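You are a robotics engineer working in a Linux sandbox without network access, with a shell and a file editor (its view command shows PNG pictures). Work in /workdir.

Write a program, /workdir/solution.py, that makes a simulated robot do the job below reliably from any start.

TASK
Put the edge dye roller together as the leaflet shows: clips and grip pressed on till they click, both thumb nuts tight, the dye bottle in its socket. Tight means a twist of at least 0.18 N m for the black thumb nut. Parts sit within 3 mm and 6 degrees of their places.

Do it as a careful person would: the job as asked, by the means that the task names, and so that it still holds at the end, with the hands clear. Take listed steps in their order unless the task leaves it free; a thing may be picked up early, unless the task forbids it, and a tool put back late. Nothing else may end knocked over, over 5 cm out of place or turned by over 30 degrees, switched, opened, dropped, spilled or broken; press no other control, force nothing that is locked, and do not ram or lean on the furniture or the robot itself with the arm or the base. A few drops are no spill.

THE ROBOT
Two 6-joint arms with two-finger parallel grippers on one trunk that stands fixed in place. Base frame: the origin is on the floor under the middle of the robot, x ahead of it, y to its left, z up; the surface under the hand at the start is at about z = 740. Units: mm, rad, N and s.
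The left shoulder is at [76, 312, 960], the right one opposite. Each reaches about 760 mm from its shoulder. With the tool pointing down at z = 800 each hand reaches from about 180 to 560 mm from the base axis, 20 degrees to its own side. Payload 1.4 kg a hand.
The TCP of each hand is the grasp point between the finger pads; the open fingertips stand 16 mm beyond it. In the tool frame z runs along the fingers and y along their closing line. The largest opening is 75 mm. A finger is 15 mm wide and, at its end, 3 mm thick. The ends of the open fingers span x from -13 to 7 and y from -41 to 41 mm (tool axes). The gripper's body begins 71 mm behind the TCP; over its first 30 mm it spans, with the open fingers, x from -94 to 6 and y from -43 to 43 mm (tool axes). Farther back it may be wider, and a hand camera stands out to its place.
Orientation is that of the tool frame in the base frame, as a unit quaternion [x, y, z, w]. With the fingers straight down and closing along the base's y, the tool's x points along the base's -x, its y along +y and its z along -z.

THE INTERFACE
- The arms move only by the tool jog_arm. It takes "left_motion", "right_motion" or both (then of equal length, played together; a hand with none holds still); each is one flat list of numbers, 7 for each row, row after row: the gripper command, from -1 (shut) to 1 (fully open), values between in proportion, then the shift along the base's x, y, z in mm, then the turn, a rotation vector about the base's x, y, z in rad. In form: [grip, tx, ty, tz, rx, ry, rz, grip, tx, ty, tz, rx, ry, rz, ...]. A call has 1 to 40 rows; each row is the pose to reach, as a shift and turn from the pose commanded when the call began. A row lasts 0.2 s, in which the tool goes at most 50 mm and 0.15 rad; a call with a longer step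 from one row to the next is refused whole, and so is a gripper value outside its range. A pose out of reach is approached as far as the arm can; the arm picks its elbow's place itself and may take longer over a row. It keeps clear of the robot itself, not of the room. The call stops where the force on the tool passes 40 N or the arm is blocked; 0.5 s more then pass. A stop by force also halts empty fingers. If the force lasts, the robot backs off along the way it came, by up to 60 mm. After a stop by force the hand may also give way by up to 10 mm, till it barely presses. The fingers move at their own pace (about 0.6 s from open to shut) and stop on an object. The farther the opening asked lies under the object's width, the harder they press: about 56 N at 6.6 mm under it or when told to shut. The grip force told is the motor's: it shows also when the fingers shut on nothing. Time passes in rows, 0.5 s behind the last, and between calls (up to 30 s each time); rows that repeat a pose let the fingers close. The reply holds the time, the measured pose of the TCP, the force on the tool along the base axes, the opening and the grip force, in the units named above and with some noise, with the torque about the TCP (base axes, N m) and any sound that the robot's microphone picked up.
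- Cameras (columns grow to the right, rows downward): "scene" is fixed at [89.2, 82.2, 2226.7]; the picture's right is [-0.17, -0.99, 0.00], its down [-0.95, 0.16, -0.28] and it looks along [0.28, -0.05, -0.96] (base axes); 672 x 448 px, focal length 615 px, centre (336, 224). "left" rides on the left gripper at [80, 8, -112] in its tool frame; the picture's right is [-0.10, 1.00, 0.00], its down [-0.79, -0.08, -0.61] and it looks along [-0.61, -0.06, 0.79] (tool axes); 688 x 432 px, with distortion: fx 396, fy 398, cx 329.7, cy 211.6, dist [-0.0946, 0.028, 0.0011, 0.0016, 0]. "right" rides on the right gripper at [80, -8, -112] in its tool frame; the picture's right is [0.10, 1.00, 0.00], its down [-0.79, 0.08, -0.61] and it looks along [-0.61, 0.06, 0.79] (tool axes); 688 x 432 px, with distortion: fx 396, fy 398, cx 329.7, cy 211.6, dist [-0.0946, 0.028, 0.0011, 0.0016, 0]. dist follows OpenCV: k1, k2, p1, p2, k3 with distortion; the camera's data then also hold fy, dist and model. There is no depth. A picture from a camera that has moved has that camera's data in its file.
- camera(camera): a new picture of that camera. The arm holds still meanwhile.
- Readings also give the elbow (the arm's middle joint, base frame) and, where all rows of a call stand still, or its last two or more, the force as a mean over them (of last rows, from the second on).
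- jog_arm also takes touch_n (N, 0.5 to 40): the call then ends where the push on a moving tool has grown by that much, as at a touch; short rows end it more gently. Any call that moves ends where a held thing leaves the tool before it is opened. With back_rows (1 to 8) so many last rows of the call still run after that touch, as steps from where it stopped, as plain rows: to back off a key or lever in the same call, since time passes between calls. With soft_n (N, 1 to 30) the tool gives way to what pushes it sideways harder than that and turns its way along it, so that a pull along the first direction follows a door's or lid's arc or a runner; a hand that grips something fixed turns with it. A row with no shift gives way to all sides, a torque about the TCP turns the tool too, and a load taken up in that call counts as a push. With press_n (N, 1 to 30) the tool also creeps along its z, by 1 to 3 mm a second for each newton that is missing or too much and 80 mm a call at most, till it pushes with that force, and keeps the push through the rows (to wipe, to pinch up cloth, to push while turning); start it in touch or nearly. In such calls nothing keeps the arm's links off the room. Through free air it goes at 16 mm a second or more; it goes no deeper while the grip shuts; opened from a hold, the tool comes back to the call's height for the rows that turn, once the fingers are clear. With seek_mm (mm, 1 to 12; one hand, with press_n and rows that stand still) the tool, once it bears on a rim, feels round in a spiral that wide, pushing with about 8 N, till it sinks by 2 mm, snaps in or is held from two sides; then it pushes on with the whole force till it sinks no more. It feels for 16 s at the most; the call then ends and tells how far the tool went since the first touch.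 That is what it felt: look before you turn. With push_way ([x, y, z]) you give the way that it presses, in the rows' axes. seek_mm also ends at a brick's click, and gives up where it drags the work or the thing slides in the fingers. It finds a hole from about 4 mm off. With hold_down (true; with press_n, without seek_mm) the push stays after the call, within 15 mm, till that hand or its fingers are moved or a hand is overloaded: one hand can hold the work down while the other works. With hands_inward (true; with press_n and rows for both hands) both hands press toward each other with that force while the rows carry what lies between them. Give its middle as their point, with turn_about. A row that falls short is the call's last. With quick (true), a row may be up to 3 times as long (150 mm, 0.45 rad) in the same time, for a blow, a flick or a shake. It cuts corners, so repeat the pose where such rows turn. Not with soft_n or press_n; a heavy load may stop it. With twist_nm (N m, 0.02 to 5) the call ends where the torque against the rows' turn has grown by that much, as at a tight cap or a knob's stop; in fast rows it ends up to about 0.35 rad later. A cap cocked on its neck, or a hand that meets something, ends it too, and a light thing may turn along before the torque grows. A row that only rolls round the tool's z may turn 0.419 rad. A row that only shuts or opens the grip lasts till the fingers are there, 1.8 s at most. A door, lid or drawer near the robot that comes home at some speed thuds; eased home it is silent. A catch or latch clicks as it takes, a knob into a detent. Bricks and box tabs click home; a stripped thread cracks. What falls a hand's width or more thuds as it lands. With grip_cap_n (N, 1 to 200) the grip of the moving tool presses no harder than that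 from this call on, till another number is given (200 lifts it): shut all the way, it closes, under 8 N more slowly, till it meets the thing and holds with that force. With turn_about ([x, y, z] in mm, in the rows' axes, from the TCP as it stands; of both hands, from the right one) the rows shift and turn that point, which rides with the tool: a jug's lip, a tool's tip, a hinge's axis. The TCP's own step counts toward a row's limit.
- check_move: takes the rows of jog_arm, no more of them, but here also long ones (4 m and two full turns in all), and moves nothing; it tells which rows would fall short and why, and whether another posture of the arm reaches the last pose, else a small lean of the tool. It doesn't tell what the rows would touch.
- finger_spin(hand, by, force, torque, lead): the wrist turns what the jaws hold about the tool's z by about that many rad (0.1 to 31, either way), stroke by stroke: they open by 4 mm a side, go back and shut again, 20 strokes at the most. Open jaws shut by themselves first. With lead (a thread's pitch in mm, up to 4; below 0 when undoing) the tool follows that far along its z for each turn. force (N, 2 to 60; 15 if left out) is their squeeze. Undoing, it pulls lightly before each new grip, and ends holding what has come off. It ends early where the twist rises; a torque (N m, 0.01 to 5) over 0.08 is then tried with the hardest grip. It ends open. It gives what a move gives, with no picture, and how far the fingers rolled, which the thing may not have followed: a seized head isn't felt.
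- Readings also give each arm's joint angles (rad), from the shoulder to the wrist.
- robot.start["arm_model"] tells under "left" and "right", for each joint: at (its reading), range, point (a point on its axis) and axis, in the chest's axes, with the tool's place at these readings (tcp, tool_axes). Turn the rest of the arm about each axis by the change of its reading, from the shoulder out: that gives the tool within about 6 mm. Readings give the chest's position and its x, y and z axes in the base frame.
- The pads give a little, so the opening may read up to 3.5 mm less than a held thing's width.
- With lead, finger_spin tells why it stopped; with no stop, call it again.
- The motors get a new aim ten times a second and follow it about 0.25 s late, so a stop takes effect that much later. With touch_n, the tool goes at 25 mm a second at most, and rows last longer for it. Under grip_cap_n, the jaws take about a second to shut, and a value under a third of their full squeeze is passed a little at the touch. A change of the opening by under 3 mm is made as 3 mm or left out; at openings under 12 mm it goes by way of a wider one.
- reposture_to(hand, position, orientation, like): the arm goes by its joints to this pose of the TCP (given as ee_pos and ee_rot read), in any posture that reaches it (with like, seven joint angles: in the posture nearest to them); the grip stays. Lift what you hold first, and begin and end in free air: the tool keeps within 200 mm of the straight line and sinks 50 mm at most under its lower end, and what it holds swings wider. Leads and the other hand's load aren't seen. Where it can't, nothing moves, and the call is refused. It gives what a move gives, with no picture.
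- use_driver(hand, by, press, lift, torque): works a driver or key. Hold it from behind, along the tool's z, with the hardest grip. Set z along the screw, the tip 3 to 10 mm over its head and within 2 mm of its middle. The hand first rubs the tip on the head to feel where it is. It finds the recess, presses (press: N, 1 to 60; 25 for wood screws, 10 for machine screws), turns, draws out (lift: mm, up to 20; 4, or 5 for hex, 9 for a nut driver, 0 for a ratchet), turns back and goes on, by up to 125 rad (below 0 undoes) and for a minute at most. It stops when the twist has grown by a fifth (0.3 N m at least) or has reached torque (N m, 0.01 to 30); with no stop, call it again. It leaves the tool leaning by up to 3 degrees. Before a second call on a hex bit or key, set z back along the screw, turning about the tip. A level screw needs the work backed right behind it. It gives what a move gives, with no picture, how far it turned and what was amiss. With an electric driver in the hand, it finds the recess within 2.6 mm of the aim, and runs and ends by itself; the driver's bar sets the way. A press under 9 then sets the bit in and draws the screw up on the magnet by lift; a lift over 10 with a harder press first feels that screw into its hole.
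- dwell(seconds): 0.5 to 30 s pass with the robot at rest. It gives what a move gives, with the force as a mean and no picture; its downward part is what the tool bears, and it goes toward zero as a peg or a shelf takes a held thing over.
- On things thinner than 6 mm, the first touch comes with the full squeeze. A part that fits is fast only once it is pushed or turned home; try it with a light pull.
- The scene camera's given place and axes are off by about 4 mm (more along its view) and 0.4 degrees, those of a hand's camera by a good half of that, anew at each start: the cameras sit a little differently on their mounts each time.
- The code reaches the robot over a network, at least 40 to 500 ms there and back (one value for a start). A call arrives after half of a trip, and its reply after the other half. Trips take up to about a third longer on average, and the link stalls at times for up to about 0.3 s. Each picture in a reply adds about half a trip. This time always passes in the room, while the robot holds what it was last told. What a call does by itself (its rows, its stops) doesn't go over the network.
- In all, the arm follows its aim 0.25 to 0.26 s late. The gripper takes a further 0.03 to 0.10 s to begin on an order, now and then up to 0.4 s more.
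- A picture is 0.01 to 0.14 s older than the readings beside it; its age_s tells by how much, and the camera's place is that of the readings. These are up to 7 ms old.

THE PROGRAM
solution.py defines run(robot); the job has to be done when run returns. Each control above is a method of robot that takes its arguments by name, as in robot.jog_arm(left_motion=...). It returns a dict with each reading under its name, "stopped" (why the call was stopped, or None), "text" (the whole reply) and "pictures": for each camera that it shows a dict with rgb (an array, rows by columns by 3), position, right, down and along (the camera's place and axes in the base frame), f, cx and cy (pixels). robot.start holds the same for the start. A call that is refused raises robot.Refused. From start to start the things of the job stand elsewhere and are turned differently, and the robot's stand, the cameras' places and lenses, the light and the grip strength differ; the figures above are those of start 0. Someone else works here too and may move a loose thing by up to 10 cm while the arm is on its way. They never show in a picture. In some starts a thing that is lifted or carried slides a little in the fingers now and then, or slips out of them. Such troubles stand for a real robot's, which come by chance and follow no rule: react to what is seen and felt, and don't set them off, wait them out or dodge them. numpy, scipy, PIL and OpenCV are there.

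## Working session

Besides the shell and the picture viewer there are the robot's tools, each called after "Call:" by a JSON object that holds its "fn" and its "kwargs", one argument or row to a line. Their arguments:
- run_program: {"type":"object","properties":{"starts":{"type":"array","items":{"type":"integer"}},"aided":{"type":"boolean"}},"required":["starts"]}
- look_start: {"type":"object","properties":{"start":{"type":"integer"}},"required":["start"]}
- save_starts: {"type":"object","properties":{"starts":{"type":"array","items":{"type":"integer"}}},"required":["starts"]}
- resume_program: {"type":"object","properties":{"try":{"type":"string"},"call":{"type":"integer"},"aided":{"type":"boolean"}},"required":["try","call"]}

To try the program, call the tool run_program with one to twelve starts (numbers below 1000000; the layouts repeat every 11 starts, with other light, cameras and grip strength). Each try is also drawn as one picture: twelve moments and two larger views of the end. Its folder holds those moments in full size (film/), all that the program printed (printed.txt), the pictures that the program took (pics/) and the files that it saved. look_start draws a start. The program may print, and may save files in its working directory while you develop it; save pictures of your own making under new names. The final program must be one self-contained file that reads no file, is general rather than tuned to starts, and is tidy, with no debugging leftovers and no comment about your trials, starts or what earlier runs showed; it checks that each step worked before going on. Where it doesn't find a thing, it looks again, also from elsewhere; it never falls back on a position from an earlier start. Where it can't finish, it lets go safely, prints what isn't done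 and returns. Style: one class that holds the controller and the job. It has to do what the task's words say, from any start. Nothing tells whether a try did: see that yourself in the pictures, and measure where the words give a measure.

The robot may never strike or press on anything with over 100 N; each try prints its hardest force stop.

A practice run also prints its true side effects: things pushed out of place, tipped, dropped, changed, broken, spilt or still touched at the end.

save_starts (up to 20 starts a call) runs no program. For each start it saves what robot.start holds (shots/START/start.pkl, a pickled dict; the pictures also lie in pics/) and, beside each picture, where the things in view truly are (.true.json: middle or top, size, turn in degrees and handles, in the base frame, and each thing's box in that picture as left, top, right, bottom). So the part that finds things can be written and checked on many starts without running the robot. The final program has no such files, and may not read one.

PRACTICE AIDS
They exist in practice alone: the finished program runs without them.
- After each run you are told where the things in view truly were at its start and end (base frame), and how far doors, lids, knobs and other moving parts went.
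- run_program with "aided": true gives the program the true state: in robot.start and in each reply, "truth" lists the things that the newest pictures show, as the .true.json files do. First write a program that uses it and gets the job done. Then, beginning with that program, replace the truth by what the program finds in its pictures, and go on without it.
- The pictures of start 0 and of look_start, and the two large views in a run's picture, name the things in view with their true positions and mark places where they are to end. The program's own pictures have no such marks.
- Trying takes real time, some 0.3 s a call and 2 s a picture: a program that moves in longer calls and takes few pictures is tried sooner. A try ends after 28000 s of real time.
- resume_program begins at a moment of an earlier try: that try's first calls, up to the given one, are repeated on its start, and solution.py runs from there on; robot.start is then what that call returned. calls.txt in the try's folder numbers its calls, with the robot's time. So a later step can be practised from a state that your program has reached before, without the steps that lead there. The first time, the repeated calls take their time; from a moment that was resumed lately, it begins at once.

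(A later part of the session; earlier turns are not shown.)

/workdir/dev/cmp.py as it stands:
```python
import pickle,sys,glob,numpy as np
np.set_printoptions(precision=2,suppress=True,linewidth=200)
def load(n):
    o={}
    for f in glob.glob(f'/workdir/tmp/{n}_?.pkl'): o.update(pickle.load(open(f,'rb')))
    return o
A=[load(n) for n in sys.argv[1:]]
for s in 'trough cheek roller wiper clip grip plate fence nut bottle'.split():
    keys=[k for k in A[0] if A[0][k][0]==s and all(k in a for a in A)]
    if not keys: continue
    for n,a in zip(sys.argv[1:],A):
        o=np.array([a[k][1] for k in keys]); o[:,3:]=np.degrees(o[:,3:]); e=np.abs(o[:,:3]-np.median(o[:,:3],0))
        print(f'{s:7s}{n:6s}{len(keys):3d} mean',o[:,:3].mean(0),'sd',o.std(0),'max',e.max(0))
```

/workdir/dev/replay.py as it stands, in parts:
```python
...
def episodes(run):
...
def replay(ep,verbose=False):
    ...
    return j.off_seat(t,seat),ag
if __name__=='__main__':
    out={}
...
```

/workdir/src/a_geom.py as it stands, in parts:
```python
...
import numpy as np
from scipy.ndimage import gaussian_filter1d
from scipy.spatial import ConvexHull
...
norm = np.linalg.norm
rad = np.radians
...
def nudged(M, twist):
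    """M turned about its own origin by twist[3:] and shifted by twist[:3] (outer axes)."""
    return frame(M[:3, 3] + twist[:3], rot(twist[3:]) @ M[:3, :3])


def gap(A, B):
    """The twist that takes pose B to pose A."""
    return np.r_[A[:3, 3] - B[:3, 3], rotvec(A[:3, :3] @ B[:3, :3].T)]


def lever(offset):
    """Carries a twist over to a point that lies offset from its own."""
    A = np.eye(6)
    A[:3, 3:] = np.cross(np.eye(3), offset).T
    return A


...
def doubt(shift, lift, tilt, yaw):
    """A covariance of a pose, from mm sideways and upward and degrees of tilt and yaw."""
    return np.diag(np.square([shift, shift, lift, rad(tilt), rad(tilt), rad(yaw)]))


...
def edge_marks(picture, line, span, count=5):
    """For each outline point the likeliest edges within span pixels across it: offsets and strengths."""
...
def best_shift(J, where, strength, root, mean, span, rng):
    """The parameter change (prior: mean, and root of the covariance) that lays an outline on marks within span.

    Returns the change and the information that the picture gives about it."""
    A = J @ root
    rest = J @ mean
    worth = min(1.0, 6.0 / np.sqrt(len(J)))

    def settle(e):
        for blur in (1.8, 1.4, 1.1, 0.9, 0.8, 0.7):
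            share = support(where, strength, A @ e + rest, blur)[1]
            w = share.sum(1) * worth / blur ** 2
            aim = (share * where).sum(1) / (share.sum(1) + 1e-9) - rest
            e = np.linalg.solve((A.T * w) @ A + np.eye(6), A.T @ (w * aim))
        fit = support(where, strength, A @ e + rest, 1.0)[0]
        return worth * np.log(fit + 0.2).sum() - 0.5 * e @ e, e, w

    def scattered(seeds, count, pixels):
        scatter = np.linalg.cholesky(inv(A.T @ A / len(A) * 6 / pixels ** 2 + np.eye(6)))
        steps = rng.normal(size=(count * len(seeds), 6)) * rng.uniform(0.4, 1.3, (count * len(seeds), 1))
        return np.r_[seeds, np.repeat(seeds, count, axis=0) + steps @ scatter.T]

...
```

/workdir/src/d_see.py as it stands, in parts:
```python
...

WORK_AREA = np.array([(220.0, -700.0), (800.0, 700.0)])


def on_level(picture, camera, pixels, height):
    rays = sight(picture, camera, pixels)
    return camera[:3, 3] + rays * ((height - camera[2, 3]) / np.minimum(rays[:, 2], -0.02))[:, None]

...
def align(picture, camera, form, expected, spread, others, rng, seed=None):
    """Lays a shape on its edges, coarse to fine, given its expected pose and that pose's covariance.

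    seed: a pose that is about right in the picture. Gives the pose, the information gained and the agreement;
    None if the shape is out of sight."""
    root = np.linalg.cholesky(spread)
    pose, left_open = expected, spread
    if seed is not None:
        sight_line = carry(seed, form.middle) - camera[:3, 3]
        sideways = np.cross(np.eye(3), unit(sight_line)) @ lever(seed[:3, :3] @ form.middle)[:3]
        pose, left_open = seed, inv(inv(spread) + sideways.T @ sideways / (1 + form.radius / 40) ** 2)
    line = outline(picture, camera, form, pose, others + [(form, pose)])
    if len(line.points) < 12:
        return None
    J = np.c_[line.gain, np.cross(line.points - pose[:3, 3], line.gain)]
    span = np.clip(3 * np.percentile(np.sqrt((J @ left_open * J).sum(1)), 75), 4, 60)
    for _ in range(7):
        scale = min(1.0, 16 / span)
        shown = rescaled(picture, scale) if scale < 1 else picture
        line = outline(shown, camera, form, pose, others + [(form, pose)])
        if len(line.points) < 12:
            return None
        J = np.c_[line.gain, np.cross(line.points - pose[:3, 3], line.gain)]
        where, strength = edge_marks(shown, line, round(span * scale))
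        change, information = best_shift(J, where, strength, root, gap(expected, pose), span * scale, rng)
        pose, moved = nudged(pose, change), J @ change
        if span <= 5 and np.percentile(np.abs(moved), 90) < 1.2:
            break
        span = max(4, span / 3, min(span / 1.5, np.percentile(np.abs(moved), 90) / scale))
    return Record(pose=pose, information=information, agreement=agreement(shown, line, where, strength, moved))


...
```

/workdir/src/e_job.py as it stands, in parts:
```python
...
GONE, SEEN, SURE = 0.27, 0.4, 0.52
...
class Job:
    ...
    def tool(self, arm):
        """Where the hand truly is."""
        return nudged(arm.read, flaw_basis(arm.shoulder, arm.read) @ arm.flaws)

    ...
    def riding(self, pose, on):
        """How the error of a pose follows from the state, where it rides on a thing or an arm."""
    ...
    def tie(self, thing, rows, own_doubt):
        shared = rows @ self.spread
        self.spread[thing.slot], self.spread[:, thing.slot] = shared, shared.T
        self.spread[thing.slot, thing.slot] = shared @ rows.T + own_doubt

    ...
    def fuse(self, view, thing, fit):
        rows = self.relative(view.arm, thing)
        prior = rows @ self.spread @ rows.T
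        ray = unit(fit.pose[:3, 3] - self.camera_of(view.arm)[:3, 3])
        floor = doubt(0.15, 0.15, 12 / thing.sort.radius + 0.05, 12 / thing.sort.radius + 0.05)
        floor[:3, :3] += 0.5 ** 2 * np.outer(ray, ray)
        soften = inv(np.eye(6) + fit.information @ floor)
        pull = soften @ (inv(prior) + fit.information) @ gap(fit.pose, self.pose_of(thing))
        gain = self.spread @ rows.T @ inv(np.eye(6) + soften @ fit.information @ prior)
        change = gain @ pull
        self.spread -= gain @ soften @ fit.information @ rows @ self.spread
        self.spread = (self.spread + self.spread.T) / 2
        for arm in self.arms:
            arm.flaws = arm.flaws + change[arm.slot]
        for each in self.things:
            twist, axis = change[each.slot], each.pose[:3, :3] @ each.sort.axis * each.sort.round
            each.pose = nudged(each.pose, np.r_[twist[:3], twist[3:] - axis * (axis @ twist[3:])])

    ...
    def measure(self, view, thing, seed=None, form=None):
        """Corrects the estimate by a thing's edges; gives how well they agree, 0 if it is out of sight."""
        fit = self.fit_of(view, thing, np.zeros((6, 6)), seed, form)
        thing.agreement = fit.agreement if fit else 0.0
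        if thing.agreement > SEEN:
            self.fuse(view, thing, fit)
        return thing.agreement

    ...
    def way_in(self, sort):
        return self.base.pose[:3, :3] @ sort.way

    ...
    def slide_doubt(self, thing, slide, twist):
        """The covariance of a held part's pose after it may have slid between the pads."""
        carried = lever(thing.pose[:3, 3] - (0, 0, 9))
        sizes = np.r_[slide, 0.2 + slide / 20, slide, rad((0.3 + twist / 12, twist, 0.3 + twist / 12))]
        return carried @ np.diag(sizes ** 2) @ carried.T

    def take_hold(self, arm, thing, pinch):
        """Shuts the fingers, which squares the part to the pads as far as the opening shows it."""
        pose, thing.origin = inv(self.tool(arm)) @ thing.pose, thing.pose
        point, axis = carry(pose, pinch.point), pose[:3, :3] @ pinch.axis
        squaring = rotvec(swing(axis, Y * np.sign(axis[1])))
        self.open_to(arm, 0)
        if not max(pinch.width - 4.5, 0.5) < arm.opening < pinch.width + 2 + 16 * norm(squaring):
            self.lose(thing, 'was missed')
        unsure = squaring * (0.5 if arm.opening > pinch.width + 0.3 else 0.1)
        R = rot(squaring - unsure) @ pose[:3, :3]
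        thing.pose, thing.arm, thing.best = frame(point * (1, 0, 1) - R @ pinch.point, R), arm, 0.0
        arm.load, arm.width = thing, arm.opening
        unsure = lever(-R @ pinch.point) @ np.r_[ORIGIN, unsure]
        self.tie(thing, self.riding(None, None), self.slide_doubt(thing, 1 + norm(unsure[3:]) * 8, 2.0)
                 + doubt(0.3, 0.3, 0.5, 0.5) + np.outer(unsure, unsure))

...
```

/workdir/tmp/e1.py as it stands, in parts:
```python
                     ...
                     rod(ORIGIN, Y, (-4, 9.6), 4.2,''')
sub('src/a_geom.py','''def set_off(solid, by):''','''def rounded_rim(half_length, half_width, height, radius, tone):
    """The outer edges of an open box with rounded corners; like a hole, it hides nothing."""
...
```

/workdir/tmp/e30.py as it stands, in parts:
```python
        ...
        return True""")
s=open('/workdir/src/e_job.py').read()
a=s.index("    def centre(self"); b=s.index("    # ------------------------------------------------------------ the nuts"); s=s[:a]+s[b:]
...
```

```bash
cd /workdir; python3 - <<'E'
import re
def sub(f,a,b,n=1):
    s=open(f).read(); assert s.count(a)==n,(a,s.count(a)); open(f,'w').write(s.replace(a,b))
g='src/a_geom.py'
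sub(g,"""    rest = J @ mean
    worth""","""    rest, prior = J @ mean, np.eye(len(mean))
    worth""")
sub(g,"(A.T * w) @ A + np.eye(6), A.T","(A.T * w) @ A + prior, A.T")
sub(g,"6 / pixels ** 2 + np.eye(6)))","6 / pixels ** 2 + prior))")
sub(g,"size=(count * len(seeds), 6))","size=(count * len(seeds), len(mean)))")
sub(g,"from scipy.ndimage","from scipy.linalg import block_diag\nfrom scipy.ndimage")
d='src/d_see.py'
sub(d,"""    root = np.linalg.cholesky(spread)
    pose, left""","""    root = block_diag(np.linalg.cholesky(spread), BLOOM)
    pose, left""")
sub(d,"""        J = np.c_[line.gain, np.cross(line.points - pose[:3, 3], line.gain)]
        where, strength = edge_marks(shown, line, round(span * scale))
        change, information = best_shift(J, where, strength, root, gap(expected, pose), span * scale, rng)
        pose, moved = nudged(pose, change), J @ change
""","""        J = np.c_[line.gain, np.cross(line.points - pose[:3, 3], line.gain), line.rim]
        where, strength = edge_marks(shown, line, round(span * scale))
        change, known = best_shift(J, where, strength, root, np.r_[gap(expected, pose), 0], span * scale, rng)
        pose, moved = nudged(pose, change[:6]), J @ change
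""")
sub(d,"""    return Record(pose=pose, information=information,""","""    information = known[:6, :6] - np.outer(known[6, :6], known[6, :6]) / (known[6, 6] + BLOOM ** -2)
    return Record(pose=pose, information=information,""")
sub(d,"""WORK_AREA = np.array([(220.0, -700.0), (800.0, 700.0)])
""","""WORK_AREA = np.array([(220.0, -700.0), (800.0, 700.0)])
BLOOM = float(os.environ.get('BLOOM', 0.4))
ACROSS = float(os.environ.get('ACROSS', 0.3))
HELD = float(os.environ.get('HELD', 0.4))
RAY = float(os.environ.get('RAY', 0.5))
""")
e='src/e_job.py'
sub(e,'''        """The covariance of a held part's pose after it may have slid between the pads."""
        carried = lever(thing.pose[:3, 3] - (0, 0, 9))
        sizes = np.r_[slide, 0.2 + slide / 20, slide, rad((0.3 + twist / 12, twist, 0.3 + twist / 12))]
        return carried @ np.diag(sizes ** 2) @ carried.T
''','''        """The covariance of a held part's pose after it may have slid in the pads, mostly the way it is loaded."""
        carried = lever(thing.pose[:3, 3] - (0, 0, 9))
        spread = np.diag(np.r_[slide * ACROSS, 0.2 + slide / 20, slide * ACROSS,
                               rad((0.3 + twist / 12, twist, 0.3 + twist / 12))] ** 2)
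        ways = np.array([Z, self.way_in(thing.sort)]) @ self.tool(thing.arm)[:3, :3] * (slide, 0, slide)
        spread[:3, :3] += ways.T @ ways / 2
        return carried @ spread @ carried.T
''')
sub(e,"""        self.tie(thing, self.riding(None, None), self.slide_doubt(thing, 1 + norm(unsure[3:]) * 8, 2.0)
                 + doubt(0.3, 0.3, 0.5, 0.5) + np.outer(unsure, unsure))""","""        shift = 0.9 + norm(unsure[3:]) * 8
        self.tie(thing, self.riding(None, None), self.slide_doubt(thing, 0.5, 2.0) + np.outer(unsure, unsure)
                 + np.diag(np.square([shift, 0.3, shift, *rad([0.5] * 3)])))""")
sub(e,"floor[:3, :3] += 0.5 ** 2 * np.outer(ray, ray)","floor[:3, :3] += (RAY if thing.arm else 0.5) ** 2 * np.outer(ray, ray)")
sub(e,"""        if thing.agreement > SEEN:
            self.fuse(view, thing, fit)
        return""","""        if thing.agreement > (HELD if thing.arm else SEEN):
            self.fuse(view, thing, fit)
        return""")
E
cat > tmp/rp.sh <<'E'
#!/bin/bash
# rp.sh name [sorts]
n=$1; shift
(timeout 280 python3 dev/replay.py ${n}_a '018_start12[1-5]' $@ 2>&1 | tail -3) & (timeout 280 python3 dev/replay.py ${n}_b '018_start1[23][67890]' $@ 2>&1 | tail -3) & wait
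E
chmod +x tmp/rp.sh
BLOOM=0.01 tmp/rp.sh an; tmp/rp.sh bl; HELD=0.28 tmp/rp.sh h28; HELD=0.28 RAY=2 tmp/rp.sh ray;  python3 dev/cmp.py old an bl h28 ray
```

```text
trough old    10 mean [0.52 0.64 0.7 ] sd [1.27 0.91 0.38 0.14 0.14 0.13] max [2.34 2.03 0.7 ]
trough an     10 mean [1.46 0.56 0.59] sd [1.69 0.9  0.43 0.21 0.38 0.15] max [3.36 1.99 0.65]
trough bl     10 mean [1.15 0.58 0.55] sd [1.36 0.9  0.34 0.25 0.3  0.16] max [2.89 2.03 0.61]
trough h28    10 mean [1.15 0.58 0.55] sd [1.36 0.9  0.34 0.25 0.3  0.16] max [2.89 2.03 0.61]
trough ray    10 mean [1.33 0.56 0.32] sd [1.49 0.9  0.48 0.3  0.26 0.2 ] max [3.89 2.03 1.27]
cheek  old    19 mean [ 0.79 -0.07 -0.02] sd [1.13 0.74 0.66 0.17 0.13 0.12] max [2.56 1.49 1.7 ]
cheek  an     19 mean [ 0.9  -0.07 -0.04] sd [1.01 0.73 0.64 0.17 0.14 0.12] max [1.76 1.49 1.75]
cheek  bl     19 mean [0.19 0.03 0.28] sd [1.24 0.79 0.84 0.22 0.18 0.14] max [2.81 1.51 2.57]
cheek  h28    19 mean [0.19 0.03 0.28] sd [1.24 0.79 0.84 0.22 0.18 0.14] max [2.81 1.51 2.57]
cheek  ray    19 mean [0.11 0.01 0.35] sd [0.99 0.77 0.65 0.2  0.42 0.16] max [2.04 1.51 1.92]
roller old     9 mean [0.07 0.63 0.64] sd [0.66 0.92 0.25 0.11 0.   0.1 ] max [1.27 2.01 0.37]
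roller an      9 mean [0.07 0.62 0.64] sd [0.68 0.92 0.25 0.11 0.   0.09] max [1.23 2.   0.39]
roller bl      9 mean [0.03 0.61 0.75] sd [0.75 0.92 0.26 0.11 0.   0.08] max [1.22 2.07 0.49]
roller h28     9 mean [0.03 0.61 0.75] sd [0.75 0.92 0.26 0.11 0.   0.08] max [1.22 2.07 0.49]
roller ray     9 mean [-0.01  0.6   0.8 ] sd [0.93 0.92 0.39 0.11 0.   0.08] max [1.62 2.04 0.63]
wiper  old     9 mean [0.74 0.93 0.28] sd [0.66 1.38 0.47 0.13 0.15 0.13] max [1.11 2.89 0.91]
wiper  an      9 mean [0.65 0.91 0.3 ] sd [0.81 1.36 0.48 0.14 0.82 0.43] max [1.85 2.9  0.91]
wiper  bl      9 mean [ 1.72  0.95 -0.04] sd [0.74 1.39 0.41 0.11 1.38 0.18] max [1.58 2.83 0.86]
wiper  h28     9 mean [ 1.72  0.95 -0.04] sd [0.74 1.39 0.41 0.11 1.38 0.18] max [1.58 2.83 0.86]
wiper  ray     9 mean [1.46 0.97 0.06] sd [1.06 1.4  0.48 0.11 2.04 0.19] max [2.33 2.8  1.  ]
clip   old    17 mean [-1.27 -0.35  1.55] sd [2.11 0.71 1.33 0.15 0.08 0.13] max [4.76 1.77 3.56]
clip   an     17 mean [ 0.17 -0.35  0.96] sd [1.08 0.72 0.87 0.32 1.05 0.73] max [3.01 1.85 2.85]
clip   bl     17 mean [ 0.23 -0.33  0.81] sd [1.14 0.66 0.83 0.42 1.03 0.42] max [2.68 1.78 1.83]
clip   h28    17 mean [ 0.35 -0.32  0.76] sd [1.15 0.66 0.84 0.38 1.11 0.66] max [2.21 1.78 1.84]
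clip   ray    17 mean [ 0.58 -0.36  0.63] sd [1.05 0.68 0.64 0.57 1.48 0.75] max [2.22 1.77 1.47]
grip   old     9 mean [-0.39  2.51  0.16] sd [0.4  1.08 0.56 0.12 0.   0.04] max [0.65 2.48 1.05]
grip   an      9 mean [-0.41  2.47  0.19] sd [0.38 1.11 0.54 0.13 0.   0.07] max [0.62 2.47 1.01]
grip   bl      9 mean [-0.41  2.63  0.38] sd [0.39 1.02 0.6  0.15 0.   0.07] max [0.66 2.2  1.57]
grip   h28     9 mean [-0.41  2.59  0.39] sd [0.39 1.1  0.6  0.14 0.   0.08] max [0.66 2.54 1.55]
grip   ray     9 mean [-0.41  2.62  0.38] sd [0.39 1.06 0.6  0.14 0.   0.07] max [0.66 2.53 1.39]
plate  old     9 mean [0.39 0.73 2.13] sd [1.18 0.73 0.88 0.13 0.11 0.06] max [1.98 1.44 1.4 ]
plate  an      9 mean [0.4  0.73 2.13] sd [1.17 0.73 0.89 0.13 0.11 0.06] max [1.94 1.45 1.39]
plate  bl      9 mean [0.37 0.74 2.17] sd [1.19 0.74 0.92 0.14 0.12 0.05] max [1.94 1.46 1.44]
plate  h28     9 mean [0.37 0.74 2.17] sd [1.19 0.74 0.92 0.14 0.12 0.05] max [1.94 1.46 1.44]
plate  ray     9 mean [0.45 0.74 2.13] sd [1.18 0.74 0.92 0.14 0.12 0.06] max [1.88 1.47 1.43]
fence  old     9 mean [0.52 0.45 0.2 ] sd [1.01 0.67 0.47 0.13 0.07 0.12] max [2.52 1.17 1.24]
fence  an      9 mean [0.44 0.44 0.25] sd [1.04 0.66 0.45 0.15 0.07 0.12] max [2.63 1.15 1.13]
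fence  bl      9 mean [0.15 0.45 0.49] sd [0.9  0.67 0.4  0.21 0.09 0.09] max [2.08 1.23 1.11]
fence  h28     9 mean [0.15 0.45 0.49] sd [0.9  0.67 0.4  0.21 0.09 0.09] max [2.08 1.23 1.11]
fence  ray     9 mean [0.23 0.46 0.46] sd [0.92 0.66 0.4  0.21 0.08 0.09] max [2.18 1.22 1.07]
nut    old    17 mean [-0.38 -0.04  6.  ] sd [0.66 0.78 0.42 0.18 0.17 0.  ] max [1.39 1.6  1.13]
nut    an     17 mean [-0.34  0.04  6.01] sd [0.59 0.87 0.43 0.31 0.51 0.  ] max [1.43 1.59 1.17]
nut    bl     17 mean [-0.56 -0.17  6.08] sd [0.59 0.93 0.63 0.31 0.46 0.  ] max [1.37 2.55 2.19]
nut    h28    17 mean [-0.56 -0.17  6.08] sd [0.59 0.93 0.63 0.31 0.46 0.  ] max [1.37 2.55 2.19]
nut    ray    17 mean [-0.52 -0.13  6.09] sd [0.59 0.93 0.55 0.31 0.45 0.  ] max [1.52 2.4  1.72]
bottle old     8 mean [ 1.17 -0.89  1.07] sd [0.9  1.15 0.7  0.13 0.25 0.  ] max [1.8  2.24 1.55]
bottle an      8 mean [ 1.15 -0.88  1.07] sd [0.85 1.14 0.69 0.13 0.25 0.  ] max [1.62 2.15 1.51]
bottle bl      8 mean [ 1.2  -0.93  0.97] sd [0.85 1.15 0.56 0.12 0.29 0.  ] max [1.42 2.22 1.05]
bottle h28     8 mean [ 1.2  -0.93  0.97] sd [0.85 1.15 0.56 0.12 0.29 0.  ] max [1.42 2.22 1.05]
bottle ray     8 mean [ 1.17 -0.9   0.95] sd [0.83 1.16 0.5  0.12 0.29 0.  ] max [1.43 2.14 0.81]
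```

```bash
cd /workdir; export BLOOM=0.01; HELD=0.28 tmp/rp.sh a28 trough cheek clip wiper grip nut; HELD=0.28 RAY=1.2 tmp/rp.sh r12 trough cheek clip wiper grip nut; HELD=0.28 RAY=1.2 ACROSS=0.45 tmp/rp.sh c45 trough cheek clip wiper grip nut;  python3 dev/cmp.py old an a28 r12 c45; python3 - <<'E'
exec(open('/workdir/dev/cmp.py').read().split('A=[')[0])
A=[load(n) for n in ('old','an','bl','ray','a28','r12','c45')]
for k in sorted(A[0]):
    if A[0][k][0] in('trough','clip'): print(k[0][-3:],k[1],A[0][k][0],A[0][k][2],*[f'({a[k][1][0]:4.1f} {a[k][1][2]:4.1f})' for a in A],np.round(A[-2][k][3],2))
E
```

```text
trough old    10 mean [0.52 0.64 0.7 ] sd [1.27 0.91 0.38 0.14 0.14 0.13] max [2.34 2.03 0.7 ]
trough an     10 mean [1.46 0.56 0.59] sd [1.69 0.9  0.43 0.21 0.38 0.15] max [3.36 1.99 0.65]
trough a28    10 mean [1.46 0.56 0.59] sd [1.69 0.9  0.43 0.21 0.38 0.15] max [3.36 1.99 0.65]
trough r12    10 mean [1.79 0.55 0.55] sd [1.93 0.91 0.37 0.19 0.32 0.15] max [3.51 1.96 0.69]
trough c45    10 mean [1.21 0.56 0.53] sd [1.53 0.91 0.38 0.22 0.28 0.2 ] max [3.16 2.02 0.69]
cheek  old    19 mean [ 0.79 -0.07 -0.02] sd [1.13 0.74 0.66 0.17 0.13 0.12] max [2.56 1.49 1.7 ]
cheek  an     19 mean [ 0.9  -0.07 -0.04] sd [1.01 0.73 0.64 0.17 0.14 0.12] max [1.76 1.49 1.75]
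cheek  a28    19 mean [ 0.9  -0.07 -0.04] sd [1.01 0.73 0.64 0.17 0.14 0.12] max [1.76 1.49 1.75]
cheek  r12    19 mean [ 0.88 -0.07 -0.02] sd [0.97 0.73 0.59 0.17 0.14 0.12] max [1.91 1.52 1.69]
cheek  c45    19 mean [ 0.85 -0.07 -0.03] sd [1.02 0.73 0.6  0.17 0.14 0.12] max [2.12 1.51 1.71]
wiper  old     9 mean [0.74 0.93 0.28] sd [0.66 1.38 0.47 0.13 0.15 0.13] max [1.11 2.89 0.91]
wiper  an      9 mean [0.65 0.91 0.3 ] sd [0.81 1.36 0.48 0.14 0.82 0.43] max [1.85 2.9  0.91]
wiper  a28     9 mean [0.65 0.91 0.3 ] sd [0.81 1.36 0.48 0.14 0.82 0.43] max [1.85 2.9  0.91]
wiper  r12     9 mean [0.59 0.92 0.32] sd [0.87 1.37 0.48 0.14 0.82 0.36] max [2.16 2.88 0.89]
wiper  c45     9 mean [0.62 0.92 0.31] sd [0.82 1.37 0.48 0.14 0.71 0.35] max [1.92 2.89 0.9 ]
clip   old    17 mean [-1.27 -0.35  1.55] sd [2.11 0.71 1.33 0.15 0.08 0.13] max [4.76 1.77 3.56]
clip   an     17 mean [ 0.17 -0.35  0.96] sd [1.08 0.72 0.87 0.32 1.05 0.73] max [3.01 1.85 2.85]
clip   a28    17 mean [ 0.11 -0.35  0.98] sd [1.19 0.72 0.88 0.34 1.03 0.73] max [2.72 1.85 2.85]
clip   r12    17 mean [ 0.24 -0.35  0.9 ] sd [1.01 0.72 0.79 0.36 1.05 0.76] max [2.29 1.86 2.43]
clip   c45    17 mean [-0.18 -0.35  1.15] sd [1.55 0.72 1.14 0.26 0.63 0.65] max [4.45 1.89 3.39]
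grip   old     9 mean [-0.39  2.51  0.16] sd [0.4  1.08 0.56 0.12 0.   0.04] max [0.65 2.48 1.05]
grip   an      9 mean [-0.41  2.47  0.19] sd [0.38 1.11 0.54 0.13 0.   0.07] max [0.62 2.47 1.01]
grip   a28     9 mean [-0.4   2.45  0.19] sd [0.39 1.16 0.54 0.12 0.   0.08] max [0.62 2.68 1.  ]
grip   r12     9 mean [-0.41  2.46  0.26] sd [0.39 1.17 0.55 0.11 0.   0.08] max [0.65 2.7  1.12]
grip   c45     9 mean [-0.41  2.46  0.25] sd [0.39 1.17 0.55 0.11 0.   0.07] max [0.64 2.72 1.12]
nut    old    17 mean [-0.38 -0.04  6.  ] sd [0.66 0.78 0.42 0.18 0.17 0.  ] max [1.39 1.6  1.13]
nut    an     17 mean [-0.34  0.04  6.01] sd [0.59 0.87 0.43 0.31 0.51 0.  ] max [1.43 1.59 1.17]
nut    a28    17 mean [-0.34  0.04  6.01] sd [0.59 0.87 0.43 0.31 0.51 0.  ] max [1.43 1.59 1.17]
nut    r12    17 mean [-0.38  0.09  6.03] sd [0.56 0.7  0.38 0.5  0.51 0.  ] max [1.59 1.76 1.06]
nut    c45    17 mean [-0.52 -0.07  6.08] sd [0.52 0.93 0.4  0.33 0.46 0.  ] max [1.43 2.55 1.16]
121 38 trough 0 ( 1.4  1.0) ( 4.1  1.0) ( 1.9  0.8) ( 3.0  0.2) ( 4.1  1.0) ( 4.4  0.8) ( 2.4  0.5) [0.68 0.68 0.58 0.57 0.6  0.6  0.56 0.66 0.7 ]
121 226 clip 0 ( 0.6  0.8) ( 0.6  0.7) ( 0.6  0.9) ( 0.6  0.9) ( 0.6  0.7) ( 0.6  0.7) ( 0.6  0.8) [0.7  0.75 0.71 0.7  0.64 0.57 0.56 0.61]
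121 323 clip 0 (-0.3  0.6) ( 0.0  0.4) ( 0.4  0.1) ( 0.3  0.1) ( 0.0  0.4) ( 0.1  0.2) ( 0.0  0.3) [0.75 0.74 0.54 0.66 0.66 0.68]
122 38 trough 0 ( 2.5  0.3) ( 1.6 -0.1) ( 1.2 -0.0) ( 0.8  0.0) ( 1.6 -0.1) ( 2.0  0.4) ( 0.5  0.2) [0.74 0.62 0.7  0.66 0.61 0.64]
122 297 clip 5 (-4.0  2.2) (-0.6  1.3) (-1.8  1.7) (-1.6  1.6) (-1.5  1.5) (-0.4  1.3) (-0.5  1.3) [0.72 0.58 0.38 0.37 0.34 0.39 0.44 0.43 0.43]
123 62 trough 0 (-0.5  0.4) ( 1.3  0.3) ( 1.5  0.3) ( 2.3 -0.3) ( 1.3  0.3) ( 1.3  0.3) ( 1.4  0.3) [0.66 0.6  0.65 0.63 0.58 0.65 0.67]
123 222 clip 12 (-5.0  4.5) ( 0.5  1.0) ( 0.8  0.8) ( 0.7  0.8) ( 0.5  1.0) ( 0.4  1.1) (-4.4  4.1) [0.76 0.77 0.74 0.67 0.59 0.51 0.62]
123 298 clip 0 ( 0.3  0.8) ( 0.8  0.4) ( 1.2  0.0) ( 1.3 -0.1) ( 0.8  0.4) ( 0.9  0.2) ( 0.7  0.4) [0.73 0.72 0.68 0.67 0.61 0.53 0.53 0.45]
124 38 trough 2 (-0.3  1.3) ( 0.2  1.1) ( 0.3  1.1) ( 1.1  0.6) ( 0.2  1.1) ( 0.6  0.9) ( 0.2  1.1) [0.7  0.6  0.62 0.62 0.63 0.68 0.65 0.69]
124 213 clip 0 ( 0.4  1.0) ( 1.1  0.8) (-0.4  1.2) (-0.4  1.1) ( 1.1  0.8) ( 0.7  0.9) ( 0.7  0.9) [0.75 0.72 0.61 0.61 0.6  0.46 0.43 0.46 0.52]
124 274 clip 0 (-0.8  0.9) (-0.4  0.7) ( 0.2  0.1) ( 0.2  0.0) (-0.4  0.7) (-0.4  0.6) (-0.4  0.7) [0.74 0.74 0.7  0.67 0.61 0.55 0.64]
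125 66 trough 0 ( 1.7  0.6) ( 2.7  0.5) ( 1.9  0.5) ( 2.5  0.2) ( 2.7  0.5) ( 4.8  0.2) ( 3.1  0.3) [0.7  0.6  0.5  0.68 0.62 0.68]
125 214 clip 3 (-4.5  2.6) ( 0.6  1.3) ( 2.9  0.8) ( 2.4  0.7) (-0.1  1.4) ( 0.0  1.3) (-0.5  1.5) [0.71 0.56 0.49 0.37 0.35 0.4  0.43 0.38]
125 304 clip 0 (-0.1  0.2) (-0.2  0.2) (-0.0  0.0) ( 0.0  0.0) (-0.2  0.2) (-0.2  0.3) (-0.2  0.2) [0.71 0.72 0.55 0.57 0.59 0.62 0.56 0.59 0.62 0.6 ]
126 36 trough 0 ( 1.0  0.5) ( 3.2  0.5) ( 3.2  0.5) ( 2.3 -0.1) ( 3.2  0.5) ( 3.1  0.5) ( 3.2  0.5) [0.74 0.66 0.63 0.62 0.62 0.66 0.66 0.7 ]
126 199 clip 1 (-3.1  3.6) (-1.1  2.6) (-0.7  2.4) (-0.4  2.1) (-1.1  2.6) (-0.8  2.4) (-1.3  2.7) [0.74 0.71 0.52 0.53 0.55 0.49 0.55]
126 258 clip 3 (-3.2  4.0) (-2.5  3.6) (-1.5  2.6) ( 1.4  0.6) (-2.5  3.6) (-2.1  3.2) (-2.5  3.4) [0.64 0.63 0.44 0.44 0.46 0.53 0.59 0.59]
127 61 trough 0 ( 1.5  0.1) ( 1.9 -0.1) ( 1.6  0.1) ( 1.7  0.1) ( 1.9 -0.1) ( 1.9 -0.1) ( 1.8 -0.1) [0.67 0.64 0.62 0.65 0.61 0.66 0.66]
127 218 clip 0 ( 0.2  0.0) ( 0.2  0.0) ( 0.2 -0.7) ( 0.2 -0.4) ( 0.2  0.0) ( 0.2  0.1) ( 0.2  0.1) [0.7  0.71 0.66 0.68 0.68 0.67 0.66]
127 249 clip 0 (-2.1  1.6) (-1.3  1.2) (-1.1  1.1) (-1.0  1.0) (-1.3  1.2) (-1.0  1.1) (-1.2  1.2) [0.71 0.69 0.46 0.45 0.54 0.59 0.54]
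128 83 trough 6 ( 0.5  0.9) ( 2.0  0.9) ( 2.2  0.7) ( 2.3  0.7) ( 2.0  0.9) ( 2.0  0.9) ( 2.0  0.9) [0.78 0.67 0.69 0.68 0.69 0.72 0.66 0.73]
128 249 clip 0 ( 0.2  1.0) ( 0.6  0.7) ( 1.0  0.4) ( 1.0  0.4) ( 0.6  0.7) ( 0.8  0.6) ( 0.7  0.6) [0.6  0.62 0.49 0.46 0.57 0.54 0.55]
128 279 clip 0 ( 1.7  0.6) ( 1.7  0.6) ( 1.4  1.1) ( 2.3  0.7) ( 2.4  0.6) ( 2.3  0.6) ( 2.4  0.6) [0.61 0.36 0.26 0.27 0.38 0.4 ]
129 62 trough 0 (-1.6  1.2) (-1.6  1.2) (-1.3  0.8) (-1.9  1.5) (-1.6  1.2) (-1.6  1.2) (-1.6  1.2) [0.66 0.57 0.48 0.43 0.49 0.7  0.63 0.7 ]
130 37 trough 0 (-1.1  0.7) (-0.9  0.6) (-1.0  0.8) (-0.7  0.4) (-0.9  0.6) (-0.8  0.4) (-0.9  0.5) [0.79 0.59 0.56 0.6  0.71 0.68 0.69 0.7 ]
130 410 clip 0 (-3.3  1.2) ( 1.3  0.1) (-0.5  0.6) ( 1.5  0.1) ( 1.3  0.1) ( 1.3  0.1) ( 1.3  0.1) [0.71 0.49 0.46 0.39 0.33 0.38 0.38 0.39 0.42 0.4 ]
130 477 clip 0 ( 1.5  0.7) ( 1.5  0.7) ( 1.3  0.8) ( 1.2  1.0) ( 1.5  0.7) ( 1.5  0.7) ( 1.5  0.7) [0.74 0.74 0.72 0.62 0.6  0.56 0.57]
```

```bash
cd /workdir; cp old/src_018/a_geom.py old/src_018/d_see.py src/; cat > dev/sub.py <<'E'
def sub(f,a,b,n=1):
    f={'a':'a_geom','b':'b_parts','c':'c_arm','d':'d_see','e':'e_job'}.get(f,f); f=f if '/' in f else f'/workdir/src/{f}.py'
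    s=open(f).read(); assert s.count(a)==n,(a,s.count(a)); open(f,'w').write(s.replace(a,b))
E
python3 - <<'E'
exec(open('/workdir/dev/sub.py').read())
sub('e',"slide * ACROSS","0.3 * slide",2)
sub('e',"(RAY if thing.arm else 0.5) ** 2","max(0.5, 22 / thing.sort.radius if thing.arm else 0) ** 2")
sub('e',"(HELD if thing.arm else SEEN)","(GONE if thing.arm else SEEN)")
sub('e',"shift = 0.9 + norm(unsure[3:]) * 8","shift = 0.5 + thing.sort.radius / 40 + norm(unsure[3:]) * 8")
E
tmp/rp.sh n1;  python3 dev/cmp.py old n1
```

```text
trough old    10 mean [0.52 0.64 0.7 ] sd [1.27 0.91 0.38 0.14 0.14 0.13] max [2.34 2.03 0.7 ]
trough n1     10 mean [1.49 0.56 0.62] sd [1.45 0.91 0.38 0.22 0.21 0.16] max [3.54 2.01 0.64]
cheek  old    19 mean [ 0.79 -0.07 -0.02] sd [1.13 0.74 0.66 0.17 0.13 0.12] max [2.56 1.49 1.7 ]
cheek  n1     19 mean [ 0.86 -0.06 -0.03] sd [1.03 0.73 0.67 0.18 0.14 0.12] max [1.77 1.49 1.71]
roller old     9 mean [0.07 0.63 0.64] sd [0.66 0.92 0.25 0.11 0.   0.1 ] max [1.27 2.01 0.37]
roller n1      9 mean [0.07 0.63 0.64] sd [0.68 0.92 0.25 0.11 0.   0.09] max [1.24 2.   0.37]
wiper  old     9 mean [0.74 0.93 0.28] sd [0.66 1.38 0.47 0.13 0.15 0.13] max [1.11 2.89 0.91]
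wiper  n1      9 mean [0.65 0.91 0.3 ] sd [0.8  1.36 0.48 0.13 0.84 0.43] max [1.8  2.9  0.91]
clip   old    17 mean [-1.27 -0.35  1.55] sd [2.11 0.71 1.33 0.15 0.08 0.13] max [4.76 1.77 3.56]
clip   n1     17 mean [ 0.19 -0.37  0.91] sd [1.23 0.74 0.86 0.55 1.16 0.79] max [4.23 1.86 2.86]
grip   old     9 mean [-0.39  2.51  0.16] sd [0.4  1.08 0.56 0.12 0.   0.04] max [0.65 2.48 1.05]
grip   n1      9 mean [-0.4   2.51  0.24] sd [0.4  1.14 0.55 0.11 0.   0.06] max [0.65 2.7  1.15]
plate  old     9 mean [0.39 0.73 2.13] sd [1.18 0.73 0.88 0.13 0.11 0.06] max [1.98 1.44 1.4 ]
plate  n1      9 mean [0.39 0.73 2.13] sd [1.17 0.73 0.88 0.13 0.11 0.06] max [1.95 1.44 1.39]
fence  old     9 mean [0.52 0.45 0.2 ] sd [1.01 0.67 0.47 0.13 0.07 0.12] max [2.52 1.17 1.24]
fence  n1      9 mean [0.42 0.44 0.26] sd [1.07 0.65 0.44 0.15 0.07 0.12] max [2.71 1.14 1.11]
nut    old    17 mean [-0.38 -0.04  6.  ] sd [0.66 0.78 0.42 0.18 0.17 0.  ] max [1.39 1.6  1.13]
nut    n1     17 mean [-0.55 -0.07  6.1 ] sd [0.51 0.92 0.39 0.33 0.46 0.  ] max [1.44 2.59 1.17]
bottle old     8 mean [ 1.17 -0.89  1.07] sd [0.9  1.15 0.7  0.13 0.25 0.  ] max [1.8  2.24 1.55]
bottle n1      8 mean [ 1.16 -0.89  1.07] sd [0.86 1.14 0.69 0.13 0.25 0.  ] max [1.64 2.17 1.54]
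```

```bash
cd /workdir; python3 - <<'E'
exec(open('/workdir/dev/cmp.py').read().split('A=[')[0])
A=[load(n) for n in ('old','r12','n1')]
for k in sorted(A[0]):
    if A[0][k][0] in('clip',) and abs(A[2][k][1][0])>1.8: print(k[0][-3:],k[1],A[0][k][0],A[0][k][2],*[f'({a[k][1][0]:4.1f} {a[k][1][2]:4.1f})' for a in A],np.round(A[-1][k][3],2))
E
cat > tmp/t30.py <<'E'
exec(open('/workdir/dev/replay.py').read().split("if __name__")[0])
for ep in episodes(sys.argv[1]):
    if ep.n0==int(sys.argv[2]): print(replay(ep,True)[0])
E
python3 tmp/t30.py 018_start123 222;python3 tmp/t30.py 018_start126 258
```

```text
123 222 clip 12 (-5.0  4.5) ( 0.4  1.1) (-3.7  3.6) [0.76 0.77 0.74 0.67 0.59 0.57 0.58]
   225 False 0.76 (-0.9 1.0 0.6)(0.3 0.2 0.4)
   229 False 0.77 (-0.1 0.3 0.6)(-0.1 -0.2 0.1)
   231 False 0.74 (0.2 0.5 -0.1)(-0.2 -0.1 0.0)
   234 True 0.67 (0.1 -0.4 -0.1)(-0.7 0.0 -0.2)
   236 True 0.59 (-0.5 -0.2 0.2)(-0.6 0.7 -0.3)
   238 True 0.57 (-3.0 -0.2 2.2)(0.0 3.3 0.3)
   240 True 0.58 (-0.7 -0.1 0.5)(0.2 0.2 0.2)
[-3.69 -0.32  3.61 -0.   -0.   -0.01]
   260 False 0.64 (0.0 -1.3 0.5)(-0.1 -0.2 -0.1)
   263 False 0.63 (-0.9 0.6 0.5)(0.0 -0.1 -0.1)
   265 False 0.44 (-0.7 -0.1 0.4)(-0.3 0.0 0.0)
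   268 False 0.44 (0.7 -1.2 0.5)(-0.3 0.0 -0.2)
   271 True 0.46 (-0.0 -1.0 0.7)(-1.7 0.1 -0.0)
   273 True 0.53 (0.9 -0.1 -0.6)(-0.4 -2.7 -0.3)
   276 True 0.55 (0.1 -0.3 -0.1)(-0.6 -0.1 -0.6)
   279 True 0.57 (0.2 -0.2 -0.1)(-0.4 -0.1 -0.5)
[ 1.04 -1.13  0.97 -0.04 -0.08 -0.03]
```

```bash
cd /workdir; Z=tcp S=3 W=200 RAW=2 C=4 python3 dev/ov.py 018_start123 234 238 018_start126 273 279; grep -n 'pic23[3-9]\|pic24' runs/018_start123/log.txt | cut -c1-220
```

```text
178:       pic234 r roller :0.51(0.5 0.4 -0.1)0.1 plate:0.75(-0.3 0.1 0.3)0.1 fence:0.00(0.0 0.0 0.0)0.0 clip:0.67(0.2 -0.5 -0.2)0.7
180:       pic236 r roller:0.49(-0.4 0.9 -1.7)0.2 roller :0.53(-0.1 -0.4 0.0)0.2 cheek:0.75(-0.1 -0.3 -0.4)0.5 clip:0.59(-1.1 -0.3 0.7)1.0 base:0.69(-0.4 0.0 0.0)0.0 cheek:0.69(-0.1 0.2 0.1)0.5
181:       pic238 r roller:0.48(0.5 -0.1 1.0)0.0 cheek:0.74(0.3 0.1 0.0)0.1 wiper:0.45(0.2 -0.0 0.1)0.6 clip:0.52(0.1 -0.1 -0.1)0.4 base:0.64(0.0 -0.0 0.1)0.0 cheek:0.72(0.0 0.0 -0.1)0.2 WIDE:0.57(-4.1 -0.1 3.0)3.6
182:       pic240 r roller:0.50(0.1 -0.1 -0.1)0.1 cheek:0.75(0.2 0.0 -0.1)0.1 wiper:0.48(0.0 -0.0 0.0)0.3 clip:0.59(-0.6 -0.1 0.4)0.5 base:0.64(-0.1 -0.0 0.1)0.0 cheek:0.74(-0.0 -0.2 -0.1)0.3
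```

View /workdir/tmp/a.png

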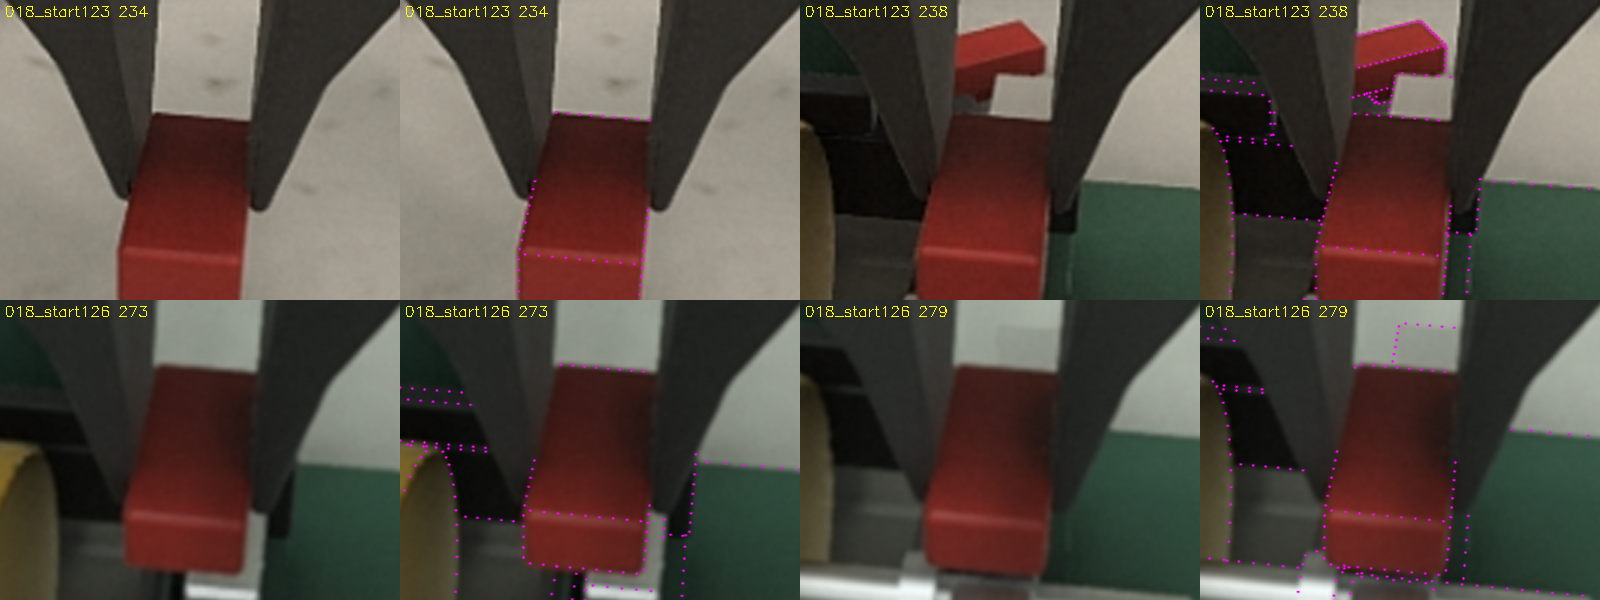

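```bash
cd /workdir; cat tmp/t25.py; timeout 200 python3 tmp/t25.py 2>&1 | tail -30 | cut -c1-260
```

```text
exec(open('/workdir/dev/wrap.py').read())
def hist(run,verbose=False,lo=0,hi=9999):
    f=open(f'/workdir/runs/{run}/mv.pkl','rb'); j=restore(run,0); cmd={a.name:a.aim for a in j.arms}; out=[]
    for i in range(3000):
        try: n,name,k,r=pickle.load(f)
        except EOFError: break
        h='left' if 'left_motion' in k else 'right'; m=np.array(k[h+'_motion']).reshape(-1,7)
        read=lib.pose(r,h)
        cmd[h]=read if r['stopped'] or 'out of reach' in r['text'] else nudged(cmd[h],m[-1,1:])
        a=restore(run,n).arms[h=='right']
        b=gap(cmd[h],a.aim); out.append((n,h,b,gap(read,cmd[h])))
        if verbose and lo<=n<=hi: print(n,h[0],len(m),'bias',tw(b),'read-cmd',tw(gap(read,cmd[h])),'OOR'*('out of reach' in r['text']),r['stopped'] or '')
    return out
if __name__=='__main__':
    hist('018_start127',True,404,486)
    for s in range(121,132):
        o=hist(f'018_start{s}'); B=np.array([x[2] for x in o]); print(s,np.percentile(norm(B[:,:3],axis=1),(50,90,100)).round(1),np.degrees(np.percentile(norm(B[:,3:],axis=1),(50,90,100))).round(1))
463 l 8 bias (5.7 -3.2 4.6)(-0.4 -1.6 -0.5) read-cmd (-10.1 5.5 -7.5)(0.8 2.7 0.5)  
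464 l 9 bias (11.5 -5.8 8.9)(-1.0 -3.1 -0.6) read-cmd (-15.8 7.8 -11.8)(1.5 4.2 0.6)  
466 l 9 bias (16.9 -8.0 13.6)(-1.6 -4.6 -0.6) read-cmd (-21.1 9.9 -16.9)(2.0 5.7 0.5)  
467 l 9 bias (22.0 -10.4 18.7)(-2.1 -6.2 -0.8) read-cmd (-25.9 12.4 -22.0)(2.6 7.3 0.7)  
469 l 9 bias (27.4 -12.2 23.7)(-2.7 -7.6 -0.8) read-cmd (-31.6 13.9 -27.1)(3.1 8.7 0.7)  
470 l 8 bias (32.7 -14.3 29.2)(-3.2 -9.1 -0.8) read-cmd (-36.8 16.0 -32.8)(3.6 10.2 0.7)  
472 l 11 bias (32.7 -14.3 29.2)(-3.2 -9.1 -0.8) read-cmd (-41.9 16.1 -28.6)(3.6 11.2 0.6)  
473 l 8 bias (32.7 -14.3 29.2)(-3.2 -9.1 -0.8) read-cmd (-41.4 16.4 -22.7)(3.5 11.0 0.6)  
474 l 10 bias (32.7 -14.3 29.2)(-3.2 -9.1 -0.8) read-cmd (-34.5 13.3 -25.2)(2.9 9.4 0.6)  
475 l 10 bias (32.7 -14.3 29.2)(-3.2 -9.1 -0.8) read-cmd (-44.3 14.8 -24.4)(3.3 11.6 0.4)  
476 l 7 bias (32.7 -14.3 29.2)(-3.2 -9.1 -0.8) read-cmd (-31.5 13.0 -25.1)(2.5 8.8 0.5)  
477 l 13 bias (32.7 -14.3 29.2)(-3.2 -9.1 -0.8) read-cmd (-32.3 14.1 -27.6)(2.8 8.9 0.5)  
478 l 1 bias (32.7 -14.3 29.2)(-3.2 -9.1 -0.7) read-cmd (-32.5 14.5 -29.3)(3.2 9.2 0.8)  
479 l 1 bias (32.7 -14.3 29.2)(-3.2 -9.1 -0.7) read-cmd (-4.5 3.2 -7.0)(0.3 1.4 0.6)  
480 l 9 bias (32.7 -14.3 29.2)(-3.2 -9.1 -0.7) read-cmd (-0.5 0.8 -4.4)(-0.1 0.1 0.2)  
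481 l 3 bias (32.7 -14.3 29.2)(-3.3 -9.1 -0.8) read-cmd (2.1 -1.7 -1.8)(-0.5 -0.5 0.5)  
482 l 1 bias (32.7 -14.3 29.2)(-3.3 -9.1 -0.8) read-cmd (0.5 -1.3 -3.4)(-0.3 -0.0 0.4)  
484 l 17 bias (32.7 -14.3 29.2)(-3.2 -9.1 -0.7) read-cmd (-0.8 0.3 -0.5)(-0.4 0.2 0.1)  
485 l 6 bias (32.7 -14.3 29.2)(-0.9 -9.6 -1.1) read-cmd (2.3 0.4 2.5)(-0.7 -0.7 -0.2)  
121 [1.2 2.7 4.4] [0.2 0.7 0.7]
122 [0.8 1.9 5. ] [0.2 0.4 0.6]
123 [1.  2.5 5.4] [0.1 0.6 1. ]
124 [1.  1.7 5.2] [0.1 0.4 0.7]
125 [0.8 2.1 4.4] [0.1 0.4 0.5]
126 [1.1 2.4 4.9] [0.2 0.4 0.9]
127 [ 0.9 40.6 46.1] [0.1 8.6 9.7]
128 [1.  2.3 7. ] [0.1 0.3 1.2]
129 [0.5 4.1 4.1] [0.1 0.3 0.4]
130 [1.7 3.3 6.8] [0.2 0.3 0.8]
131 [1.  1.8 3.4] [0.2 0.7 0.8]
```

```bash
cd /workdir; sed -n 880,915p old/src_015/e_job.py; cat dev/tab.py | head -40; python3 dev/tab.py 018 wiper | cut -c1-200 | head -60
```

```text
            return False
        off = np.abs(misplacement(sort, fit.pose, pose)[:3])
        if (off > (2.5, 6 if sort is WIPER else 2.8, 3.5 if sort is NUT else 1.5)).any():
            return False
        self.count_in(thing, seat)
        self.measure(view, thing)
        thing.due = 'tighten' if sort is NUT else 'centre' if sort is WIPER and off[1] > 1.2 else None
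        return True

    def centre(self, thing):
        """Sees that a fitted part lies midway between the cheeks, and slides it there if it doesn't."""
        sideways = np.diag(np.square(np.r_[2.5 * Y, ORIGIN]))
        for attempt in range(3):
            self.loosen(thing, sideways)
            self.go_and_look(carry(thing.pose, thing.sort.middle), self.base, thing, away=210)
            off = self.before_seat(thing, thing.seat)[1][1]
            self.note('centre', thing, thing.seat, thing.agreement)
            if (thing.agreement or 0) > SEEN and abs(off) < 1.2 + 0.5 * attempt:
                thing.due = None
                return self.count_in(thing, thing.seat)
            move = self.plan(thing, thing.seat)
            if move is None:
                break
            thing.pose = thing.pose @ move.spin
            self.close_in(move.arm, thing, move.grasp.pose, move.grasp.pinch.width)
            self.open_to(move.arm, 0)
            for _ in range(3):
                self.loosen(thing, sideways)
                self.look(move.arm, self.base, thing)
                off = self.before_seat(thing, thing.seat)[1][1]
                self.note('centring', thing, thing.seat, thing.agreement)
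                if abs(off) < 0.7:
                    break
                self.slide(move.arm, -off)
                thing.pose = shifted(thing.pose, -off * self.base.pose[:3, 1])
            self.let_go(move.arm, thing)
import sys,re,glob,collections
R=collections.defaultdict(list)
for d in sorted(glob.glob(f'/workdir/runs/{sys.argv[1]}_start*'),key=lambda d:int(d.split('start')[-1])):
    cur=None
    for l in open(d+'/log.txt'):
        m=re.match(r'\[(\d+) (\d+)s\] (lined up|in|peck|wiggle|released|press|lower) (\w+) (\d) (\(.*?\))(\(.*?\))(.*)',l)
        if not m: continue
        n,t,w,k,seat,p,r,rest=m.groups()
        if w=='lined up': cur=[d.split('start')[-1],n,seat,p,0,'','']; R[k].append(cur)
        elif cur is None: continue
        elif w=='peck': cur[4]+=1
        elif w=='wiggle': cur[6]+=' w'+rest.split(']')[1].split()[0]
        elif w=='in': cur[5]='in '+p+r
        elif w=='press': cur[6]+=' p'+rest.split()[0]
        elif w=='released': cur[6]+=' rel'+p+r+rest.rstrip()
for k in R:
    if len(sys.argv)>2 and k not in sys.argv[2:]: continue
    print('##',k)
    for c in R[k]: print(*c)
## wiper
121 180 0 (-0.6 0.3 22.4) 1 in (0.3 3.6 0.7)(0.1 -0.1 -0.0)  rel(0.1 0.6 0.3)(0.1 -3.2 0.0) 0.49 0.49 [0.3 0.6 0.1]
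122 232 0 (-0.6 -0.8 21.6) 0 in (0.3 0.6 -0.1)(-0.1 -0.1 -0.2)  rel(0.3 -0.4 -0.6)(-0.2 1.2 -0.4) 0.57 0.56 [ 0.2 -0.3 -0.2]
123 206 0 (-1.3 0.1 22.0) 2 in (1.4 0.2 -0.0)(0.3 0.3 0.1)  rel(0.9 -1.0 0.1)(0.1 -3.0 -0.0) 0.51 0.50 [ 0.9 -1.   0. ]
124 189 0 (-0.5 0.8 21.5) 2 in (-0.3 2.3 0.9)(-0.0 0.1 0.3)  rel(-0.5 0.6 0.4)(-0.3 -1.8 -1.0) 0.50 0.49 [-0.1  0.6  0.1]
125 200 0 (-2.3 0.1 19.5) 1 in (1.4 0.7 0.2)(0.2 0.0 0.1)  rel(0.5 0.6 0.2)(0.0 -2.7 -0.4) 0.49 0.51 [0.5 0.6 0.2]
126 183 0 (-0.9 0.1 21.4) 1 in (-0.0 1.9 0.8)(-0.0 -0.1 0.1)  rel(-0.2 -0.7 0.4)(0.2 -1.7 -0.1) 0.56 0.56 [-0.1 -0.7  0.2]
127 202 0 (-1.5 0.3 20.3) 0 in (0.8 -1.1 0.3)(0.1 0.2 -0.1)  rel(-0.3 -0.8 0.3)(0.3 -0.6 0.2) 0.57 0.58 [ 0.  -0.8  0. ]
128 235 0 (-0.9 0.0 20.3) 0 in (0.9 -0.6 0.4)(-0.0 -0.2 -0.0)  rel(-0.2 -0.3 0.3)(0.0 -0.9 -0.0) 0.55 0.55 [-0.1 -0.2  0.2]
130 185 0 (-0.7 -0.3 22.1) 0 in (1.7 0.9 -0.7)(0.1 -0.1 -0.1)  rel(0.4 0.2 -0.1)(0.3 -1.1 0.0) 0.52 0.53 [0.2 0.2 0. ]
131 188 0 (-1.4 -0.0 20.2) 0 in (1.1 1.3 -0.6)(0.1 0.2 0.1)  rel(0.4 0.7 -0.0)(0.2 0.3 0.4) 0.57 0.57 [ 0.4  0.7 -0.1]
```

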